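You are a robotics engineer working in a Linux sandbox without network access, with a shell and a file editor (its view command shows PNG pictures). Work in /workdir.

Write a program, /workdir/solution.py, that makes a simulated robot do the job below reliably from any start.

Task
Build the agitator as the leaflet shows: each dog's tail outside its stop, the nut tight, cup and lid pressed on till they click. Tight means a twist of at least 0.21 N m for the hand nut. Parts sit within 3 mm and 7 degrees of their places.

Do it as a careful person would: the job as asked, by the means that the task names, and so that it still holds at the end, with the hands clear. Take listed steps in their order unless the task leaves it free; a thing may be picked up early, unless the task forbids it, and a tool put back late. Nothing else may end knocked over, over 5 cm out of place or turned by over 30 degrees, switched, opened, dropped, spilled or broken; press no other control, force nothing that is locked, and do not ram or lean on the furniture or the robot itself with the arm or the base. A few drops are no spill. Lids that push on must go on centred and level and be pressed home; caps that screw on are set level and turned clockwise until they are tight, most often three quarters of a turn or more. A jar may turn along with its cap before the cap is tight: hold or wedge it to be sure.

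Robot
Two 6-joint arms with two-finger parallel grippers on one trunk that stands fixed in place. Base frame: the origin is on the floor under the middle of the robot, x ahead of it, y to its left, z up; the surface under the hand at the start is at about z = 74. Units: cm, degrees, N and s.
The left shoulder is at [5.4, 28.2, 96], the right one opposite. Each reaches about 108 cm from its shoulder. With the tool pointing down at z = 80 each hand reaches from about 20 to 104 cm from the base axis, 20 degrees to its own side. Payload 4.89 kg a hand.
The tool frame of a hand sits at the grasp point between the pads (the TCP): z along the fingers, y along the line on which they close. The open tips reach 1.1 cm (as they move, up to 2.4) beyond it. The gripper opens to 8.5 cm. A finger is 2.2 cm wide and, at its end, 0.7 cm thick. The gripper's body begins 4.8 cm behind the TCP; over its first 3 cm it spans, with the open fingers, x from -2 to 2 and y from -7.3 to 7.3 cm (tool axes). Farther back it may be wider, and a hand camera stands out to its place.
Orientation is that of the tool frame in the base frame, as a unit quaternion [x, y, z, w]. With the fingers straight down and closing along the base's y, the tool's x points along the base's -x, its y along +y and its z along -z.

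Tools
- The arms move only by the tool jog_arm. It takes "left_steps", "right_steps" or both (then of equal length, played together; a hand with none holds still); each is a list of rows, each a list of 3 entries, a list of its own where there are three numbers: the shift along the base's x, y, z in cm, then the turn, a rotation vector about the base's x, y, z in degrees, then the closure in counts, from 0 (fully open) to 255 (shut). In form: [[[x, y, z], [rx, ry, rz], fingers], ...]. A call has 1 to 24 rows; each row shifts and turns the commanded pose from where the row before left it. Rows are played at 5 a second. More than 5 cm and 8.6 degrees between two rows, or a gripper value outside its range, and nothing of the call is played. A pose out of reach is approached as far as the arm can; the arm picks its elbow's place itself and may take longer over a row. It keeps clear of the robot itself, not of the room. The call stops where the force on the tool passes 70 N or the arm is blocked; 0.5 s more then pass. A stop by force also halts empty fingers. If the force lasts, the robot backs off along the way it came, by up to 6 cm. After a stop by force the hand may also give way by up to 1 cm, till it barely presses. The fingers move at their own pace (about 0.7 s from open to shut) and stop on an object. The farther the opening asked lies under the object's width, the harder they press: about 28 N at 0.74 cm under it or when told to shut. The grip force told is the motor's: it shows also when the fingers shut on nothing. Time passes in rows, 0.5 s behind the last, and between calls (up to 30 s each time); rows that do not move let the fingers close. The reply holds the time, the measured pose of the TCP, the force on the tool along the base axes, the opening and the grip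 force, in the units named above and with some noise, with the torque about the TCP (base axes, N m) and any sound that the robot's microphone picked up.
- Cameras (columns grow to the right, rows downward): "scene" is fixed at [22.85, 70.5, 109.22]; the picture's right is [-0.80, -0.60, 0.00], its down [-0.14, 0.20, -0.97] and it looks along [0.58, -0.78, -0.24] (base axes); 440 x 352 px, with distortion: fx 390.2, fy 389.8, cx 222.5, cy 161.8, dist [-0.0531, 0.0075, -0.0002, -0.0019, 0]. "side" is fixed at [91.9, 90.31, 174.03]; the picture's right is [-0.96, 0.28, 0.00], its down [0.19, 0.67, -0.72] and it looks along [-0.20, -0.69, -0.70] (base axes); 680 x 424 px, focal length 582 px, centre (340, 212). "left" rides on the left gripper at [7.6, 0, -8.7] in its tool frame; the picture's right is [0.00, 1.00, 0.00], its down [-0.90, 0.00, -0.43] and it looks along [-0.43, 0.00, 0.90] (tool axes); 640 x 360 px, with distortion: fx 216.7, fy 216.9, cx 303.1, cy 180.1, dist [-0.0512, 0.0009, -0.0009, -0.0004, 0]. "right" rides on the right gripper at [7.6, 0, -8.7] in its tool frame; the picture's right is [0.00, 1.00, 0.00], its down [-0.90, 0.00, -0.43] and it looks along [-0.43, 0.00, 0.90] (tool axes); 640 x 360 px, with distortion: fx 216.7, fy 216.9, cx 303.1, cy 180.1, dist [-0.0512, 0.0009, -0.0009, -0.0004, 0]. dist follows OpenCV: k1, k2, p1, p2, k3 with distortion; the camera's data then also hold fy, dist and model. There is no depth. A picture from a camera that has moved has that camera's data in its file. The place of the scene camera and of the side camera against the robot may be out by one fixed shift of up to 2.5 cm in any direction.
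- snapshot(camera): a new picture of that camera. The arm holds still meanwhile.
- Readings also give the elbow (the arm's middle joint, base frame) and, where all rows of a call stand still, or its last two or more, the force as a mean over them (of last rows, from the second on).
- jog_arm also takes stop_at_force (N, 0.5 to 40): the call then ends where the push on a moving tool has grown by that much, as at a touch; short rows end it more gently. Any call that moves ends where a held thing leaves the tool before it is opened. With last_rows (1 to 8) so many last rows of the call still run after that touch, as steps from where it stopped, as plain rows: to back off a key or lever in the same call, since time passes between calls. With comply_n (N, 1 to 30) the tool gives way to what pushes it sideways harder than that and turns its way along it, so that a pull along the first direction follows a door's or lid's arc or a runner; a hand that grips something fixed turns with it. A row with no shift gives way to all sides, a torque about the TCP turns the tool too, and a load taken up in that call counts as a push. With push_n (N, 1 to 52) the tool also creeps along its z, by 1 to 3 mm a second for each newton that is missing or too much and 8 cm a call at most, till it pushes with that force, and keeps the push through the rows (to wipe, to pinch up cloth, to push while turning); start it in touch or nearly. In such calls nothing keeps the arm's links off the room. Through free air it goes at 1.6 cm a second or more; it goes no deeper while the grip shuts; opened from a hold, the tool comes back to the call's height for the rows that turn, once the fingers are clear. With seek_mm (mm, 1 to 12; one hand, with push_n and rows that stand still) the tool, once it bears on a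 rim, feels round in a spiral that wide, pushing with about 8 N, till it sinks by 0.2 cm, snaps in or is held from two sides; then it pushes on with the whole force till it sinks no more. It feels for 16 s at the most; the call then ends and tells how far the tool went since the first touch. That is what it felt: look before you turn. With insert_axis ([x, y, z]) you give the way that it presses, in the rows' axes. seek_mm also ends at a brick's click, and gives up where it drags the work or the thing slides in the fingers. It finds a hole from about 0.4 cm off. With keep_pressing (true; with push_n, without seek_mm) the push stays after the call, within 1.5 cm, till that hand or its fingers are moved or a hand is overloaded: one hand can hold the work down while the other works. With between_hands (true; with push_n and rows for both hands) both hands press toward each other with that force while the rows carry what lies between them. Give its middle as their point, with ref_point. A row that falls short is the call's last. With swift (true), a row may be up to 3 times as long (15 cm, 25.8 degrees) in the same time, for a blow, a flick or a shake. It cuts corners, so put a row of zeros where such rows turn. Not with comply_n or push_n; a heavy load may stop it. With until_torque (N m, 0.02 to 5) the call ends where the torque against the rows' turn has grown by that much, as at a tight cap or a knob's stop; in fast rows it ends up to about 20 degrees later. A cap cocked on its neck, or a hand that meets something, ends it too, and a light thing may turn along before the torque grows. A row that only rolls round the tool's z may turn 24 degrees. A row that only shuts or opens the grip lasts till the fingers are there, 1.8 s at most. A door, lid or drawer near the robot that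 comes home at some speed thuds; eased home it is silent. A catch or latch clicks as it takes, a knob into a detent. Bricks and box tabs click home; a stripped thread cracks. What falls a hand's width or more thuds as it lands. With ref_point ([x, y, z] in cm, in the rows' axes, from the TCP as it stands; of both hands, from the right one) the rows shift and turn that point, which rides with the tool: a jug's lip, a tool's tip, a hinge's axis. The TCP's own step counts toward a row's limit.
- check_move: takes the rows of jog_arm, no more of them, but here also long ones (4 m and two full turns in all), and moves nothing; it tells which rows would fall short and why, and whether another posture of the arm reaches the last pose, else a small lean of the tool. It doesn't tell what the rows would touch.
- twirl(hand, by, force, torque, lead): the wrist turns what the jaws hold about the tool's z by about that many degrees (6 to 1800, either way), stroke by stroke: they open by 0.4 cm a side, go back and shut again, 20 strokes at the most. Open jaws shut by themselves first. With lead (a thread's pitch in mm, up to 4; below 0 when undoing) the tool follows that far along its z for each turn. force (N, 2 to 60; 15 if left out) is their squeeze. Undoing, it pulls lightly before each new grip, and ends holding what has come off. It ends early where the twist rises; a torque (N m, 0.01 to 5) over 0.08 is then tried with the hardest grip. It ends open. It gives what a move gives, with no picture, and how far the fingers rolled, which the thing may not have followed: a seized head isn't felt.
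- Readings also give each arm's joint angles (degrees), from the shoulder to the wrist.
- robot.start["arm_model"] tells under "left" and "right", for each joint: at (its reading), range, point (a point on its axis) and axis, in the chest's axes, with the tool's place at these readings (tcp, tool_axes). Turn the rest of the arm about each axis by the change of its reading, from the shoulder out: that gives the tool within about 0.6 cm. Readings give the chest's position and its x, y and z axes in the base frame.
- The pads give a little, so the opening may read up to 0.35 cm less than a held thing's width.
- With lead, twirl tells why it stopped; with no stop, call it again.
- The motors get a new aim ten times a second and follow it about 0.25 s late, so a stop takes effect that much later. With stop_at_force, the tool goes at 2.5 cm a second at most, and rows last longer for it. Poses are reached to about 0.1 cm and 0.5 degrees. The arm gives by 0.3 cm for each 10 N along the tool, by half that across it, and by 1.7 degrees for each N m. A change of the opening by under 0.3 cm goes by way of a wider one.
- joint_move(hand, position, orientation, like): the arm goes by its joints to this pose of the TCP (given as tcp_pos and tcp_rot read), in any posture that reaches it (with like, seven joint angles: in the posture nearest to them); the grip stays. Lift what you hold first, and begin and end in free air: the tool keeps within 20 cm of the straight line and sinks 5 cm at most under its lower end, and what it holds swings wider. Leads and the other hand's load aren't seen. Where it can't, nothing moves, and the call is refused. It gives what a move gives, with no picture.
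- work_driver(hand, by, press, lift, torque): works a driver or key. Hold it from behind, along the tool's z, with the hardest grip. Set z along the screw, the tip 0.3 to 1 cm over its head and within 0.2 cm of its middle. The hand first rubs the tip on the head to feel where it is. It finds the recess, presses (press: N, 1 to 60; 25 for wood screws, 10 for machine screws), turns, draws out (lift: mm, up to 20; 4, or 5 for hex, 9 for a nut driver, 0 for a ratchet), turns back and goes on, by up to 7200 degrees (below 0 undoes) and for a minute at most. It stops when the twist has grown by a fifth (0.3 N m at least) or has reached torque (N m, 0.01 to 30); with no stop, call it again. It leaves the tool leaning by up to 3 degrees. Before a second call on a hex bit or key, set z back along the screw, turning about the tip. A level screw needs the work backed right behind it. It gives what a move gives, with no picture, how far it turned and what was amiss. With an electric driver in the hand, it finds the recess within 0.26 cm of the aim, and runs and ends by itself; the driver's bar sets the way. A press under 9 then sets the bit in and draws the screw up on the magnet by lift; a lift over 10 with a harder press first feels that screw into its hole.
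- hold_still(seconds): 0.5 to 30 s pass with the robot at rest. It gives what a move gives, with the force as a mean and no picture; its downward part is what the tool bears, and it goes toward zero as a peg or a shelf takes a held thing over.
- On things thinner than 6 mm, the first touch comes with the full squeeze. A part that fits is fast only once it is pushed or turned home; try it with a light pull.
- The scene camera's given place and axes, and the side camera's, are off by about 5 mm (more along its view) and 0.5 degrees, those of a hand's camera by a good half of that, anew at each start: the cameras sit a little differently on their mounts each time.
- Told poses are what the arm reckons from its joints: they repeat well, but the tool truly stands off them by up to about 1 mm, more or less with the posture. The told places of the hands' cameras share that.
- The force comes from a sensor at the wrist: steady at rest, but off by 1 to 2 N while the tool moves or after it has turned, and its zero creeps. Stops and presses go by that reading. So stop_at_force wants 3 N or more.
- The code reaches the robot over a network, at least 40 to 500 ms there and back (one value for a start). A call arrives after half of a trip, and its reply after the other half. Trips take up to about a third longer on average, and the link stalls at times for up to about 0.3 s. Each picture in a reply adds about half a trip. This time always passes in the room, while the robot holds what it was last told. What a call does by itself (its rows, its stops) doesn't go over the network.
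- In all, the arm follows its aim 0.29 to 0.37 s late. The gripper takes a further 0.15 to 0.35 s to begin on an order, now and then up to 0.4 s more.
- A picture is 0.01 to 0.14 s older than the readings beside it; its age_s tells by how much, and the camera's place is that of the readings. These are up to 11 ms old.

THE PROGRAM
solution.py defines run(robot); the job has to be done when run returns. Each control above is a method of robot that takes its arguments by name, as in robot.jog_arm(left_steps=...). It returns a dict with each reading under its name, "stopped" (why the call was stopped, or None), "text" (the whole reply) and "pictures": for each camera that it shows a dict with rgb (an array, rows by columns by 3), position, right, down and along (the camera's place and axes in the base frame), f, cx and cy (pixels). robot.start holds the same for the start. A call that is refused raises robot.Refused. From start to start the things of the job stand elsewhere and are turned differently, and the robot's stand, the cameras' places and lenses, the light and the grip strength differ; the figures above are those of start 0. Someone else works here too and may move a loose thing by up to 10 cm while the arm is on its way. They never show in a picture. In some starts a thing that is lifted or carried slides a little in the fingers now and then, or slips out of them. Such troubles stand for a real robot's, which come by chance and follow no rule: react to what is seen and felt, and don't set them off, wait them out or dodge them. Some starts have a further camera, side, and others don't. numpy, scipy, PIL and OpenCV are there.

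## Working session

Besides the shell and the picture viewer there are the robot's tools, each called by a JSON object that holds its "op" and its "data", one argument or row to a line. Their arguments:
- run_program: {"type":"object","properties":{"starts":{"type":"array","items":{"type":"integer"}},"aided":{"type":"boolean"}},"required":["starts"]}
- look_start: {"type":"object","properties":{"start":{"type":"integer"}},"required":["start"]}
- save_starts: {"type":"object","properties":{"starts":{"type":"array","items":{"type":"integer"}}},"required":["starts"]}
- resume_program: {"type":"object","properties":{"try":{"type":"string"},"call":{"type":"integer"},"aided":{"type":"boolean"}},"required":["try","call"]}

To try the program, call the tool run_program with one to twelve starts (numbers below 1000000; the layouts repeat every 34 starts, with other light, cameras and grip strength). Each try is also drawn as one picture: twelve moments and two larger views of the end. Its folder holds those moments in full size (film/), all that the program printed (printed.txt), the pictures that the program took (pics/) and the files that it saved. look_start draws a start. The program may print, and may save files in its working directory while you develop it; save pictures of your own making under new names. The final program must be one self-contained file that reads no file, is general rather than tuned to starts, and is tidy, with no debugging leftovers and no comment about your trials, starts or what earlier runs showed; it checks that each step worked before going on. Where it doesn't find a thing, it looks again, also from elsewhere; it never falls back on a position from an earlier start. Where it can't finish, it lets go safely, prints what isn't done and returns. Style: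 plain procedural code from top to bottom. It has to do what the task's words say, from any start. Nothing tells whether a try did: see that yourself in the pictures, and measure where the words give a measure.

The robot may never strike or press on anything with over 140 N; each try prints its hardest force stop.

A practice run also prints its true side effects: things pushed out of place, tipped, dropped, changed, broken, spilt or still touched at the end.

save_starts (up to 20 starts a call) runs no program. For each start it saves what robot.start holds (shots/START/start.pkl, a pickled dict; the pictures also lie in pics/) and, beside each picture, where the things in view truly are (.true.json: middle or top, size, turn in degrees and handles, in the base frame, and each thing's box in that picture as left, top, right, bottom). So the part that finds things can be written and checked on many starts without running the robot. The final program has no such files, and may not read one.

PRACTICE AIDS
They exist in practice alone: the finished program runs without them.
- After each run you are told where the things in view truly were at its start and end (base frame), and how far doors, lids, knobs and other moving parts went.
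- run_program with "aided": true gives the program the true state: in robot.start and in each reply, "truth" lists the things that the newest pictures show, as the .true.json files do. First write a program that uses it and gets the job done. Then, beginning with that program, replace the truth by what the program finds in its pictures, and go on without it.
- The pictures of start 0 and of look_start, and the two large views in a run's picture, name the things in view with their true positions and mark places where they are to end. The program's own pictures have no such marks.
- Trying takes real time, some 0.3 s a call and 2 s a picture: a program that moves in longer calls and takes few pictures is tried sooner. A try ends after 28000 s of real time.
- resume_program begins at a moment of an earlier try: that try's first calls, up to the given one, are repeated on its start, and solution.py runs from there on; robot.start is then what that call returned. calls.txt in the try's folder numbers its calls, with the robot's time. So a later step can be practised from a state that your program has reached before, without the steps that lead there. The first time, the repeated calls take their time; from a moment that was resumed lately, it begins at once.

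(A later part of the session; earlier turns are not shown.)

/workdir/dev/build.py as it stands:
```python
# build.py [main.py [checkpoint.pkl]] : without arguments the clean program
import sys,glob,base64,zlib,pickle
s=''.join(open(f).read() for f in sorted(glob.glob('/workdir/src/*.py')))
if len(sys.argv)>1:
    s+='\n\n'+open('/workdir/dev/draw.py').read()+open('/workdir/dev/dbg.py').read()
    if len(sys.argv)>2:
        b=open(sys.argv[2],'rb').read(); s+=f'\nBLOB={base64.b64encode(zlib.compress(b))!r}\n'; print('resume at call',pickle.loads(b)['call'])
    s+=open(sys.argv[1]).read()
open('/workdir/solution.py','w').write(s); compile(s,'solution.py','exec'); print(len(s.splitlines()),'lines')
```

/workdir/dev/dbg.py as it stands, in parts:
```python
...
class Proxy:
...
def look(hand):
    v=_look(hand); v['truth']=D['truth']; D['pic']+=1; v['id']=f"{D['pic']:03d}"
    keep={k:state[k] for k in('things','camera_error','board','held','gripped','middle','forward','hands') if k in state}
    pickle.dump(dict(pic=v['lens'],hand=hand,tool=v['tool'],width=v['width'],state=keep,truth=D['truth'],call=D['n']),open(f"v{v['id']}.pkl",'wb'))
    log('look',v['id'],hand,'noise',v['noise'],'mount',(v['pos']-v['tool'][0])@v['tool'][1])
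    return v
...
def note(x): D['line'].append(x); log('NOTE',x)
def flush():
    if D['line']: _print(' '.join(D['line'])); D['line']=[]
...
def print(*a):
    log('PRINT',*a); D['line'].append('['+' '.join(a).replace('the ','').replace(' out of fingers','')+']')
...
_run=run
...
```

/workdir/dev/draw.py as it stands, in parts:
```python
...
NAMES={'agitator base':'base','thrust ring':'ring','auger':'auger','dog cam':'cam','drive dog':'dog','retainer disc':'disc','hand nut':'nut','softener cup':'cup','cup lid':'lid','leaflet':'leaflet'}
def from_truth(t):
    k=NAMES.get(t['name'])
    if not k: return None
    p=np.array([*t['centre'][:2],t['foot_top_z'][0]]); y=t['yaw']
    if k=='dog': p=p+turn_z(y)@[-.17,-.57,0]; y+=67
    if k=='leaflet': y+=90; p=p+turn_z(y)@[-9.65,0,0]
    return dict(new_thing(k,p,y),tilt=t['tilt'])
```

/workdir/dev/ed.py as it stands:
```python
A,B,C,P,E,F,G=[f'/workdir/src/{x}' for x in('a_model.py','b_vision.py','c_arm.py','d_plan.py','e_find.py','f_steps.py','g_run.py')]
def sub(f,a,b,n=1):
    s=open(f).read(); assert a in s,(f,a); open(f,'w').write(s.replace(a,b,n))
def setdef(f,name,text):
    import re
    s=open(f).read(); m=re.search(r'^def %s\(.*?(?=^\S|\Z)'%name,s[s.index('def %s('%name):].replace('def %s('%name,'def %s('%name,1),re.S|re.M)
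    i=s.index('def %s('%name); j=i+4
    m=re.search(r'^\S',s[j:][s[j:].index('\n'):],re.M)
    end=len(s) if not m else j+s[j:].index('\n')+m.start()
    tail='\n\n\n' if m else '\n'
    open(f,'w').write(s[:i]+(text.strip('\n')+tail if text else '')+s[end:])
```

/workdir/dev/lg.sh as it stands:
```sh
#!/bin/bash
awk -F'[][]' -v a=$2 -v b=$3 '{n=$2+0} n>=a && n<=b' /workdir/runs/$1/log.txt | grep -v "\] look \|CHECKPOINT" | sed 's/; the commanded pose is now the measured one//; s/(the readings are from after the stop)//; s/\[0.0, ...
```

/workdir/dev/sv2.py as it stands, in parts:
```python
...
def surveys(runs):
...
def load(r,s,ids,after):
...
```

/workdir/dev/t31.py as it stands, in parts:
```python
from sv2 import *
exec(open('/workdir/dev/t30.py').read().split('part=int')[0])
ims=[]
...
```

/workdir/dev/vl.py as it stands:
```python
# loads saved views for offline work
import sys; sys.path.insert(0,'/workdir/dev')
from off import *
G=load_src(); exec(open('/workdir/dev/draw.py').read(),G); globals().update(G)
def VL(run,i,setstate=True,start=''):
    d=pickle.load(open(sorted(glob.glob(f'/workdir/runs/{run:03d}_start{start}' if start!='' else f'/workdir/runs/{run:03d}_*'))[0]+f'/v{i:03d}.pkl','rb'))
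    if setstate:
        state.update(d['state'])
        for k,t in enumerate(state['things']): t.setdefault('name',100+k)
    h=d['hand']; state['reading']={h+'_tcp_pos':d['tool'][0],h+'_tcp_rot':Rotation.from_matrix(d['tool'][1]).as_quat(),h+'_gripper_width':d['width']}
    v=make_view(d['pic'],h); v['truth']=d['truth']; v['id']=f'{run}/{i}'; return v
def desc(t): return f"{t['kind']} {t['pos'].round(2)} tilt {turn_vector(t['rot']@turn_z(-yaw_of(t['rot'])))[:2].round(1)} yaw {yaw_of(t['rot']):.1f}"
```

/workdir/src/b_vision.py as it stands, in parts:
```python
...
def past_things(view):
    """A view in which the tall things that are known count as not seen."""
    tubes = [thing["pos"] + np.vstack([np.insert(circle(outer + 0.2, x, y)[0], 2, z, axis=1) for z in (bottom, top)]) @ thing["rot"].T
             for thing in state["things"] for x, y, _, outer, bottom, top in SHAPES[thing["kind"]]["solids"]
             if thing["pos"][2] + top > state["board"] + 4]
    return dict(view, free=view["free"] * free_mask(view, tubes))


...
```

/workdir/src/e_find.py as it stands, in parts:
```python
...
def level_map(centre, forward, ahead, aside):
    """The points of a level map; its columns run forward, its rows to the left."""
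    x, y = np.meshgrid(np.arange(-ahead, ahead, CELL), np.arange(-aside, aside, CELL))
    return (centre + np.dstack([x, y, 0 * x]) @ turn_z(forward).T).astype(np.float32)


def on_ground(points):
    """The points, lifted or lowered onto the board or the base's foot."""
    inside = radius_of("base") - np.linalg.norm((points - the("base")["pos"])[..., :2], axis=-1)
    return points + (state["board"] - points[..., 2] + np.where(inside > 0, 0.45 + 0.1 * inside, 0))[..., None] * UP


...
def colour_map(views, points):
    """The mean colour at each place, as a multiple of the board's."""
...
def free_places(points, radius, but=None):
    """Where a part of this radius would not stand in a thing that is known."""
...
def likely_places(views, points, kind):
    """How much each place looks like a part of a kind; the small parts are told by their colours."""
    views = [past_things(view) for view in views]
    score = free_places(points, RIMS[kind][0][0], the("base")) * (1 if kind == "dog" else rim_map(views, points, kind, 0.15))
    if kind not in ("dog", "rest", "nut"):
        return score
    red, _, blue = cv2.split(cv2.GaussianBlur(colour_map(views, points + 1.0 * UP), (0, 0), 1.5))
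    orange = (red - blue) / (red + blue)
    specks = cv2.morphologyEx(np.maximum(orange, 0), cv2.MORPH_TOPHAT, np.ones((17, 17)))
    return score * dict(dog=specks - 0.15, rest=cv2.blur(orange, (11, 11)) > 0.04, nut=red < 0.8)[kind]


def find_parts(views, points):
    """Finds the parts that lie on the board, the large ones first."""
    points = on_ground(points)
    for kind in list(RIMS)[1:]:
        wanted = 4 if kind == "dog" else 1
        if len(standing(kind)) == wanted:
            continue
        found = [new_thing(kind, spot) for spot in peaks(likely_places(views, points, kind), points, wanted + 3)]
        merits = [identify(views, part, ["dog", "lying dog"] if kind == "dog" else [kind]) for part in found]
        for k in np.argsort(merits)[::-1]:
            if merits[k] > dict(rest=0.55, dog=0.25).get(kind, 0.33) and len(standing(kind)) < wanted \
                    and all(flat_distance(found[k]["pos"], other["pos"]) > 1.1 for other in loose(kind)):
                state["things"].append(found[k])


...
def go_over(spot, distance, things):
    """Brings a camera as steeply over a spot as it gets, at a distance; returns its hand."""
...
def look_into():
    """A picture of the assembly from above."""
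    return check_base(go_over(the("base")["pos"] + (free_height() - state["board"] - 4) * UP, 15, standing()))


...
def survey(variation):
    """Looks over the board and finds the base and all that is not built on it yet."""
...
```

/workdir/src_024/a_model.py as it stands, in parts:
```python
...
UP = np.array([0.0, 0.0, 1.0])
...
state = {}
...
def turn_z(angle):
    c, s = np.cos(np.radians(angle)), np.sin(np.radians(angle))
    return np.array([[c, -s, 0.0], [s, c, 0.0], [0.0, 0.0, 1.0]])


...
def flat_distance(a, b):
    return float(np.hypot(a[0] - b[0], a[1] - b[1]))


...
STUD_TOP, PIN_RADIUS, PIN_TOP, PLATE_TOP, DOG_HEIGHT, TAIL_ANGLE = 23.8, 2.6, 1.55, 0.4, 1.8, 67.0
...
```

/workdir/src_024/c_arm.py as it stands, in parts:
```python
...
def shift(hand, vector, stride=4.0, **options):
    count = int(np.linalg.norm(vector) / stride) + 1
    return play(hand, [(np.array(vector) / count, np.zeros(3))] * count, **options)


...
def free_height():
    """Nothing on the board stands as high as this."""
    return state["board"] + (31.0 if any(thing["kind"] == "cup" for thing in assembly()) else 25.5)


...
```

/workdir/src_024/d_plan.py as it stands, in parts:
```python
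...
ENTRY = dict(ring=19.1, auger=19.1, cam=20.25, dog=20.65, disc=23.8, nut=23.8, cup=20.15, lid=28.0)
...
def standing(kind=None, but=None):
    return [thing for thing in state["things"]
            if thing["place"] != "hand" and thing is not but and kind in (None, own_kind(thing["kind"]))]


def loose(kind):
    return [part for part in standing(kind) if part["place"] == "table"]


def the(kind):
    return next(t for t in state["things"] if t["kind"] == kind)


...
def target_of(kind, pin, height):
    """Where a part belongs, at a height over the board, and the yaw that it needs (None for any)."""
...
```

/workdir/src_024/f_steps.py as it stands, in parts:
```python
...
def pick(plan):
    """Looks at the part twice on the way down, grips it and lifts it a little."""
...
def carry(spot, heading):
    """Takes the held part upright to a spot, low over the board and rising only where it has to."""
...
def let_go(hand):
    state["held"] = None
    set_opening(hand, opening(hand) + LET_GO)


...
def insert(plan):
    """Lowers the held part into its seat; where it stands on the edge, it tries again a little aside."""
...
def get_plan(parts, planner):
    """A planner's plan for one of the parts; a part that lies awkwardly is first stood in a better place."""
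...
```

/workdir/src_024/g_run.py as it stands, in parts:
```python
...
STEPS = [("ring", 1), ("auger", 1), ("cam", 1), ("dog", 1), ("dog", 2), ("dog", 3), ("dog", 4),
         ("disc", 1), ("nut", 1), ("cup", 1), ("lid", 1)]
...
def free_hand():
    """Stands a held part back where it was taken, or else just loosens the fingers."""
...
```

```bash
cd /workdir && cat > dev/t34.py <<'EOF'
from sv2 import *
part=int(sys.argv[1])
for n,(r,s,ids,after) in enumerate(surveys([24,23,20])):
    if n%2!=part or (r==20 and ids[0]>40): continue
    vs,T=load(r,s,ids,after); b=the('base')
    for t in T:
        k=NAMES[t['name']]
        if k not in('dog','base') and t['foot_top_z'][0]<78 : state['things'].append(from_truth(t))
    points=on_ground(level_map(state["middle"], state["forward"], 35, 65))
    dogs=[t for t in T if NAMES[t['name']]=='dog' and 74.5<t['foot_top_z'][0]<78]
    if not dogs: continue
    views=[past_things(v) for v in vs]
    red, _, blue = cv2.split(cv2.GaussianBlur(colour_map(views, points + 1.0 * UP), (0, 0), 1.5))
    orange = (red - blue) / (red + blue)
    h=cv2.morphologyEx(np.maximum(orange, 0), cv2.MORPH_TOPHAT, np.ones((17, 17)))*free_places(points,0.6,b)
    best=(h==cv2.dilate(h,np.ones((7,7))))&(h>.1); P=points[best]; H=h[best]
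    ok=np.array([min(flat_distance(p,t['centre']) for t in dogs)<1.3 for p in P])
    print(f'{r}/{s}/{ids[0]} n{len(dogs)}',np.sort(H[ok]).round(2),'false',[(round(float(a),2),*((p-b['pos'])@turn_z(state['forward']))[:2].round().astype(int).tolist()) for a,p in zip(H[~ok],P[~ok]) if a>.15],flush=True)
EOF
cd dev && (python t34.py 0 > /tmp/a0 2>&1 & python t34.py 1 > /tmp/a1 2>&1; wait; cat /tmp/a0 /tmp/a1| sed 's/, /,/g')
```

```text
24/112/3 n4 [0.51 0.52 0.59 0.61] false [(0.19,-9,28),(0.19,-11,29)]
24/112/72 n1 [0.58] false [(0.19,-9,28),(0.19,-11,28)]
24/113/51 n1 [0.56] false [(0.19,-10,27),(0.21,-12,29)]
24/115/53 n1 [0.49] false [(0.2,-8,28),(0.2,-10,29)]
24/115/79 n1 [0.53] false [(0.2,-8,28),(0.2,-9,29)]
24/115/105 n1 [0.48] false [(0.2,-8,28),(0.2,-9,29)]
24/116/44 n3 [0.41 0.53 0.59] false [(0.18,-10,27),(0.19,-11,28)]
24/118/3 n4 [0.51 0.57 0.63 0.71] false [(0.19,-10,27),(0.18,-12,28)]
24/119/3 n4 [0.48 0.51 0.57 0.67] false [(0.2,-13,27),(0.2,-11,27)]
24/119/53 n4 [0.51 0.51 0.57 0.64] false [(0.19,-13,27),(0.19,-11,27)]
24/121/3 n4 [0.47 0.47 0.49 0.52] false [(0.19,-8,28),(0.18,-10,29)]
24/121/83 n1 [0.4] false [(0.19,-8,28),(0.19,-10,29),(0.19,-29,60)]
24/123/3 n4 [0.46 0.46 0.52 0.61] false [(0.22,-13,27)]
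23/16/26 n3 [0.49 0.52 0.66] false [(0.62,-15,-10),(0.19,-10,28),(0.2,-12,28)]
23/17/26 n3 [0.52 0.53 0.58] false [(0.58,-1,-12),(0.18,-13,27),(0.18,-11,28)]
23/20/26 n2 [0.46 0.61] false [(0.58,-3,-18),(0.19,-10,28),(0.19,-12,28),(0.16,-31,58),(0.16,-28,58)]
20/1/3 n4 [0.45 0.46 0.57 0.62] false []
20/10/33 n4 [0.5  0.55 0.59 0.67] false [(0.2,-9,27),(0.21,-11,29),(0.16,-35,50)]
20/11/18 n4 [0.43 0.47 0.6  0.68] false [(0.19,-10,27),(0.23,-12,29)]
20/14/3 n4 [0.37 0.47 0.5  0.5 ] false [(0.19,-10,29)]
20/2/3 n4 [0.49 0.51 0.55 0.57] false [(0.17,-12,27),(0.18,-11,27)]
20/3/39 n4 [0.45 0.46 0.51 0.52] false [(0.18,-12,27),(0.18,-14,27),(0.16,-34,58)]
20/5/3 n4 [0.45 0.46 0.53 0.69] false [(0.15,-15,27)]
20/9/25 n4 [0.48 0.56 0.63 0.65] false [(0.19,-11,27),(0.2,-13,27),(0.15,-35,64)]
24/112/44 n3 [0.44 0.54 0.64] false [(0.19,-9,28),(0.18,-11,28)]
24/113/3 n4 [0.46 0.56 0.57 0.61] false [(0.2,-10,28),(0.24,-12,29),(0.18,-35,65)]
24/114/3 n4 [0.44 0.5  0.54 0.56] false [(0.2,-7,28)]
24/115/3 n4 [0.46 0.48 0.49 0.59] false [(0.2,-8,28),(0.25,-9,30)]
24/115/66 n1 [0.45] false [(0.2,-8,28),(0.2,-9,29),(0.27,-32,65)]
24/115/92 n1 [0.5] false [(0.2,-8,28)]
24/116/3 n4 [0.39 0.51 0.53 0.54] false [(0.2,-10,28),(0.19,-11,29)]
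24/117/3 n4 [0.46 0.54 0.57 0.58] false [(0.17,-8,29)]
24/118/35 n4 [0.52 0.58 0.68 0.76] false [(0.19,-10,27),(0.18,-12,29),(0.17,-32,58),(0.17,-29,59)]
24/119/24 n4 [0.51 0.51 0.57 0.67] false [(0.19,-11,27),(0.19,-13,28)]
24/120/3 n4 [0.49 0.53 0.56 0.62] false []
24/121/39 n4 [0.48 0.49 0.54 0.55] false [(0.18,-8,28),(0.18,-10,29),(0.19,-29,60),(0.19,-27,60)]
24/122/3 n4 [0.5  0.55 0.61 0.67] false [(0.18,-11,27),(0.19,-10,29)]
23/16/3 n4 [0.52 0.6  0.64 0.73] false [(0.2,-10,28),(0.2,-12,29)]
23/17/3 n4 [0.48 0.51 0.58 0.68] false [(0.21,-12,28)]
23/20/3 n4 [0.5  0.53 0.59 0.65] false [(0.19,-10,27),(0.19,-11,29)]
23/20/46 n2 [0.44 0.58] false [(0.52,-3,-18),(0.19,-12,27),(0.2,-11,29),(0.32,-30,64),(0.16,-26,64)]
20/1/19 n4 [0.44 0.47 0.59 0.62] false [(0.15,-32,60)]
20/10/3 n4 [0.51 0.52 0.64 0.66] false [(0.2,-10,27),(0.22,-11,29)]
20/11/3 n4 [0.47 0.58 0.59 0.64] false [(0.2,-10,27),(0.26,-11,29)]
20/12/3 n4 [0.44 0.5  0.53 0.54] false [(0.19,-13,24)]
20/14/18 n4 [0.38 0.48 0.49 0.55] false [(0.19,-9,29)]
20/18/3 n4 [0.45 0.49 0.52 0.57] false []
20/3/3 n4 [0.42 0.45 0.49 0.5 ] false [(0.18,-12,27),(0.18,-14,27)]
20/32/3 n4 [0.47 0.48 0.5  0.6 ] false [(0.18,-6,28),(0.18,-8,29),(0.18,-21,55)]
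20/6/3 n4 [0.42 0.54 0.6  0.64] false [(0.2,-14,27)]
20/9/3 n4 [0.47 0.56 0.58 0.67] false [(0.2,-13,27),(0.2,-11,27)]
```

```bash
cd /workdir && python - <<'EOF'
import sys; sys.path.insert(0,'/workdir/dev')
from ed import *
sub(E,'dog=specks - 0.15','dog=specks - 0.3')
sub(E,'dict(rest=0.55, dog=0.25).get(kind, 0.33)','dict(rest=0.55, dog=0.3).get(kind, 0.4)')
EOF
for f in runs/02[04]_*/log.txt; do grep -B6 "PRINT.*\(slipped\|turned in\)" $f | grep -E "jog_arm|PRINT" | grep -B1 PRINT | grep -v "^--" | sed 's/\[0.0, 0.0, 0.0\]/0/g; s/ F .* w / w /; s/, /,/g; s/stopped in row/row/' | cut -c1-170 | paste - - | sed "s|^|$(basename $(dirname $f)) |"; done | cut -c1-270
```

```text
020_start1 [ 45  106.0]    jog_arm l 17 [11.36,-18.2,24.4] [0.2,0.2,-8.6] 255  -> [75.74,14.36,89.51] w 0.0 30.1 STOP row 8 (left hand): the held thing left the tool; the commanded 	[ 45  106.0] PRINT ring: the ring slipped out of the fingers
020_start1 [163  335.6]    jog_arm r 24 [0.71,40.29,24.37] [0.1,-0.4,-6.8] 255  -> [84.05,-7.85,104.15] w 0.0 32.0 STOP row 21 (right hand): the held thing left the tool; the comman	[163  335.6] PRINT dog: the dog slipped out of the fingers
020_start1 [440  983.2] PRINT dog: the dog is out of reach	[442 1003.4]    jog_arm r 16 [-23.12,-19.74,7.19] [0.2,0.1,128.0] 96  -> [51.12,-33.77,110.99] w 5.35 0.0  {'stops so far': '1,the hardest at 74 N'}
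020_start1 [442 1003.4] PRINT Not done: dog,disc,nut,cup,lid	[442 1003.4] PRINT | 0:ring S0@4 t-0.16 l40/24 [ring: ring slipped] S1@46 l40/24 x1 -0.53 m0.54 | 92:auger l25/8 x1 -0.07 m0.78 | 114:cam r20/7 x1 -0.02 m0.49 | 135:dog r
020_start10 [ 88  192.2]    jog_arm r 18 [13.48,19.38,24.22] [-0.1,-0.3,-19.7] 255  -> [72.2,-18.17,102.94] w 0.0 23.7 STOP row 13 (right hand): the held thing left the tool; the com	[ 88  192.2] PRINT cam: the cam slipped out of the fingers
020_start10 [485  988.0]    jog_arm r 16 [-31.29,-51.54,-1.46] [-0.5,5.7,-44.9] 238  -> [49.45,-56.8,110.98] w 0.59 0.1  	[485  988.0] PRINT The agitator is built.
020_start10 [485  988.0] PRINT | 0:ring S0@4 t-0.10 l40/24 x1 -0.56 m0.58 | 57:auger l30/12 x1 -0.01 m0.76 | 77:cam r10/4 [cam: cam slipped] S1@89 r10/4 x1 -0.07 m0.37 | 136:dog r5p/	
020_start11 [115  229.4]    jog_arm r 3 [0.0,0.0,1.0] 0 255  -> [64.36,-20.94,79.07] w 0.0 17.8 STOP row 3 (right hand): the held thing left the tool; the commanded pose is now the m	[115  229.4] PRINT cam: the cam slipped out of the fingers
020_start11 [149  305.1]    jog_arm r 3 [0.0,0.0,1.0] 0 255  -> [64.5,-20.72,79.15] w 0.0 17.9 STOP row 3 (right hand): the held thing left the tool; the commanded pose is now the me	[149  305.1] PRINT cam: the cam slipped out of the fingers
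020_start11 [611 1186.4] PRINT dog: no dog is to be seen on the board	[613 1192.0]    jog_arm r 14 [-27.94,-41.1,9.18] [-5.9,-7.1,68.7] 98  -> [51.65,-47.42,111.11] w 5.27 0.1  
020_start11 [613 1192.0] PRINT Not done: dog,disc,nut,cup,lid	[613 1192.0] PRINT | 0:ring S0@4 t-0.11 l40/24 [ring: ring is not where it was] S1@40 l40/25 x1 -0.41 m0.52 | 86:auger l20/6 x1 -0.02 m0.78 | 107:cam r5/3 [cam: cam slipp
020_start14 [249  445.2]    jog_arm l 24 [2.24,-42.11,24.52] [0.4,0.1,-43.9] 255  -> [78.82,14.03,89.45] w 0.0 32.8 STOP row 17 (left hand): the held thing left the tool; the command	[249  445.2] PRINT disc: the disc slipped out of the fingers
020_start14 [491  925.4]    jog_arm r 12 [-27.45,-38.46,-1.47] [-1.8,5.6,-26.5] 238  -> [51.95,-40.32,110.96] w 0.61 0.0  	[491  925.4] PRINT The agitator is built.
020_start14 [491  925.4] PRINT | 0:ring S0@4 t-0.11 l40/24 [ring: ring is not where it was] S1@40 l40/24 x6 -0.53 m0.47 | 104:auger l20/6 x1 -0.03 m0.76 | 128:cam r10/4 x1 -0.06 m0.5	
020_start2 [208  377.4]    jog_arm l 20 [14.01,-30.17,24.41] [-0.1,0.8,-16.0] 255  -> [74.04,2.86,104.39] w 0.0 25.4 STOP row 17 (left hand): the held thing left the tool; the comma	[208  377.4] PRINT disc: the disc slipped out of the fingers
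020_start2 [266  486.4]    jog_arm l 22 [-2.24,-33.51,24.28] [-0.0,0.1,-22.8] 255  -> [79.58,9.3,91.91] w 0.0 27.6 STOP row 14 (left hand): the held thing left the tool; the command	[266  486.4] PRINT nut: the nut slipped out of the fingers
020_start2 [690 1354.5] PRINT cup: the base is not where it was	[692 1361.4]    jog_arm r 16 [-31.15,-48.52,9.14] [-7.4,-6.3,57.9] 119  -> [49.31,-57.05,111.06] w 4.58 0.0  
020_start2 [692 1361.4] PRINT Not done: cup,lid	[692 1361.4] PRINT | 0:ring S0@4 t-0.08 l40/24 x1 -0.45 m0.53 | 57:auger l20/6 x1 -0.07 m0.79 | 79:cam r0/3 x2 +0.26 m0.49 | 103:dog r5p/19 x1 -0.15 m0.52 | 123:dog r5p/2
020_start9 [138  281.3]    jog_arm r 22 [3.95,38.09,24.48] [-0.1,0.0,-59.3] 255  -> [81.97,-18.83,91.04] w 0.0 19.2 STOP row 15 (right hand): the held thing left the tool; the comma	[138  281.3] PRINT dog: the dog slipped out of the fingers
020_start9 [176  362.7]    jog_arm r 16 [1.68,18.47,24.4] [-0.1,0.2,-46.0] 255  -> [83.21,-5.01,103.97] w 0.0 19.1 STOP row 16 (right hand): the held thing left the tool; the comman	[176  362.7] PRINT dog: the dog slipped out of the fingers
020_start9 [241  487.2]    jog_arm r 24 [14.37,36.96,24.34] [-0.4,0.1,-99.4] 255  -> [75.38,-25.5,79.87] w 0.0 19.3 STOP row 10 (right hand): the held thing left the tool; the comma	[241  487.2] PRINT dog: the dog slipped out of the fingers
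020_start9 [590 1282.8] PRINT dog: the dog is not where it was	[592 1288.6]    jog_arm r 15 [-23.8,-25.15,30.29] [0.1,0.0,5.4] 166  -> [52.1,-41.1,110.89] w 2.99 0.0  
020_start9 [592 1288.6] PRINT Not done: dog,disc,nut,cup,lid	[592 1288.6] PRINT | 0:ring S0@4 t-0.07 l40/25 x1 -0.54 m0.55 | 55:auger l30/12 [auger: auger is not where it was] S1@60 l35/17 x1 -0.02 m0.75 | 107:cam r20/8 x1 -0.03 m0
024_start112 [225  435.3]    jog_arm r 21 [-5.42,31.11,24.5] [-0.1,-0.0,-36.5] 255  -> [80.31,-20.58,103.35] w 0.0 31.3 STOP row 16 (right hand): the held thing left the tool; the com	[225  435.3] PRINT dog: the dog slipped out of the fingers
024_start116 [131  273.5]    jog_arm r 24 [17.95,26.03,24.45] [0.0,0.0,116.5] 255  -> [73.59,-14.67,90.9] w 0.0 23.9 STOP row 16 (right hand): the held thing left the tool; the comman	[131  273.5] PRINT dog: the dog slipped out of the fingers
024_start116 [253  510.0]    jog_arm l 24 [2.2,-44.59,24.52] [0.0,0.0,-31.5] 255  -> [78.63,15.1,89.16] w 0.0 24.6 STOP row 15 (left hand): the held thing left the tool; the commanded	[253  510.0] PRINT disc: the disc slipped out of the fingers
024_start119 [141  359.5]    jog_arm r 24 [-10.24,36.12,24.57] [0.0,0.0,68.4] 255  -> [87.21,-36.03,87.55] w 0.0 15.1 STOP row 11 (right hand): the held thing left the tool; the comma	[141  359.5] PRINT dog: the dog slipped out of the fingers
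024_start121 [118  282.3]    jog_arm r 24 [15.92,38.46,24.37] [0.0,-0.1,52.3] 255  -> [86.98,1.8,103.92] w 0.0 25.6 STOP row 24 (right hand): the held thing left the tool; the command	[118  282.3] PRINT dog: the dog slipped out of the fingers
024_start121 [319  742.0]    jog_arm r 13 [2.39,-2.4,0.8] [63.7,63.6,-0.0] 255  -> [73.89,-10.6,79.64] w 0.0 24.3 STOP row 13 (right hand): the held thing left the tool; the commanded	[319  742.0] PRINT dog: the lying dog slipped out of the fingers
024_start123 [167  308.6]    jog_arm r 16 [3.54,20.82,24.34] [0.0,0.0,-50.7] 255  -> [81.39,-9.07,104.1] w 0.0 30.2 STOP row 16 (right hand): the held thing left the tool; the command	[167  308.6] PRINT dog: the dog slipped out of the fingers
```

```bash
cd /workdir && cat dev/x3.py; cat > dev/x4.py <<'EOF'
import random
def around():
    top=the('base')['pos']+(free_height()-state['board']-4)*UP
    vs=[look_into()]
    for k in range(3):
        try: vs.append(look(go_over(top+5*turn_z(state['forward']+180+120*k)[:,0],15,standing())))
        except Trouble as t: print(str(t))
    return vs
def drop(kind):
    parts=[p for p in loose(kind) if p['kind']==kind]
    plan=get_plan(parts,plan_mounting); part,hand=plan['part'],plan['hand']; pick(plan)
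    spot=target_of(kind,plan['target'],max(ENTRY[kind],STUD_TOP)+1.5)[0]
    r=random.choice([0.3,0.8,1.5,2.5]); spot=spot+r*turn_z(random.uniform(0,360))[:,0]
    carry(spot,plan['put']); let_go(hand); state['things']=[t for t in state['things'] if t is not part]
    shift(hand,2*UP); vs=around(); b=the('base')['pos']
    T=[t for t in vs[0]['truth'] if NAMES.get(t['name'])==kind]
    note(f"DROP {kind} r{r} v{vs[0]['id']} "+' '.join(f"(r{flat_distance(t['centre'],b):.1f} z{t['foot_top_z'][0]-b[2]:.1f} t{t['tilt']})" for t in T if flat_distance(t['centre'],b)<14))
def run(robot):
    random.seed(int(robot.start['left_tcp_pos'][0]*100))
    n=random.choice([0,0,1,2]); keep=STEPS[:3+n]; STEPS[:]=keep
    global park
    _p=park; 
    try:
        D['truth']=robot.start.get('truth'); _run(Proxy(robot))
        for k in range(4-n):
            try: drop('dog')
            except Trouble as t:
                print(str(t)); free_hand(); survey(1)
    finally: flush()
EOF
python dev/build.py dev/x4.py
```

```text
def is_upturned(view,dog):
    t=true_pose(dog); log('HOLE',view['id'],t and t['tilt'],dog['pos'],yaw_of(dog['rot'])); return bool(t and t['tilt']>150)
def run(robot):
    import zlib
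    state.update(robot=Proxy(robot), reading=robot.start, heard="", held=None, busy=None, hands=[], things=[], balls={},
                 measured=False, board=75.0, closure={hand: 0 for hand in HANDS},
                 camera_error={hand: np.zeros(6) for hand in HANDS},
                 arms={hand: read_arm(robot.start, hand) for hand in HANDS})
    D['truth']=robot.start.get('truth')
    rng=np.random.default_rng(zlib.crc32(robot.start['pictures']['left']['rgb'].tobytes()))
    locate_base()
    for hand in HANDS: park(hand)
    survey(0)
    for dog in loose('dog'): inspect(dog)
    for n,kind in enumerate(['dog']*3):
        try:
            parts=loose(kind)
            part=parts[0]; mid=the('base')['pos']; out=turn_z(state['forward']+[-90,-140,170][n]+rng.uniform(-15,15))[:,0]
            R=radius_of('base')+radius_of(kind)+1
            if rng.random()<0.55: r,h=R,rng.uniform(8,25.5)
            else: r,h=rng.uniform(3+radius_of(kind),R),25.5
            spot=mid+r*out+h*UP
            plans=plan_grasps(part,{0:(spot,np.arange(0,360,30))})
            if not plans: part['place']='skip'; note(f'{kind} noplan'); continue
            pick(plans[0]); carry(spot,plans[0]['put'])
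            state['held']=None; set_opening(plans[0]['hand'],opening(plans[0]['hand'])+0.6)
            state['things']=[t for t in state['things'] if t is not part]
            note(f'DROP r{r:.0f} h{h:.0f}'); log('DROP',kind,r,h,spot)
        except Trouble as t:
            print(kind,str(t)); part['place']='skip'; state['held']=None
    checkpoint('dropped')
    resumed()
def resumed():
    for variation in (1,2):
      try:
        free_hand(); survey(variation)
        for k in range(8):
            for dog in loose("dog"):
                if not dog.get("inspected"): inspect(dog)
            dogs=[d for d in loose('dog') if d['kind']!='dog']
            if not dogs: break
            note(f"| {D['n']}")
            plan = get_plan(dogs, plan_tipping)
            while plan["part"]["kind"] != "dog":
                tip_over(plan)
            plan["part"]["inspected"] = False
        break
      except Trouble as t: print(str(t))
    free_hand(); park(state['busy']); flush()
1840 lines
```

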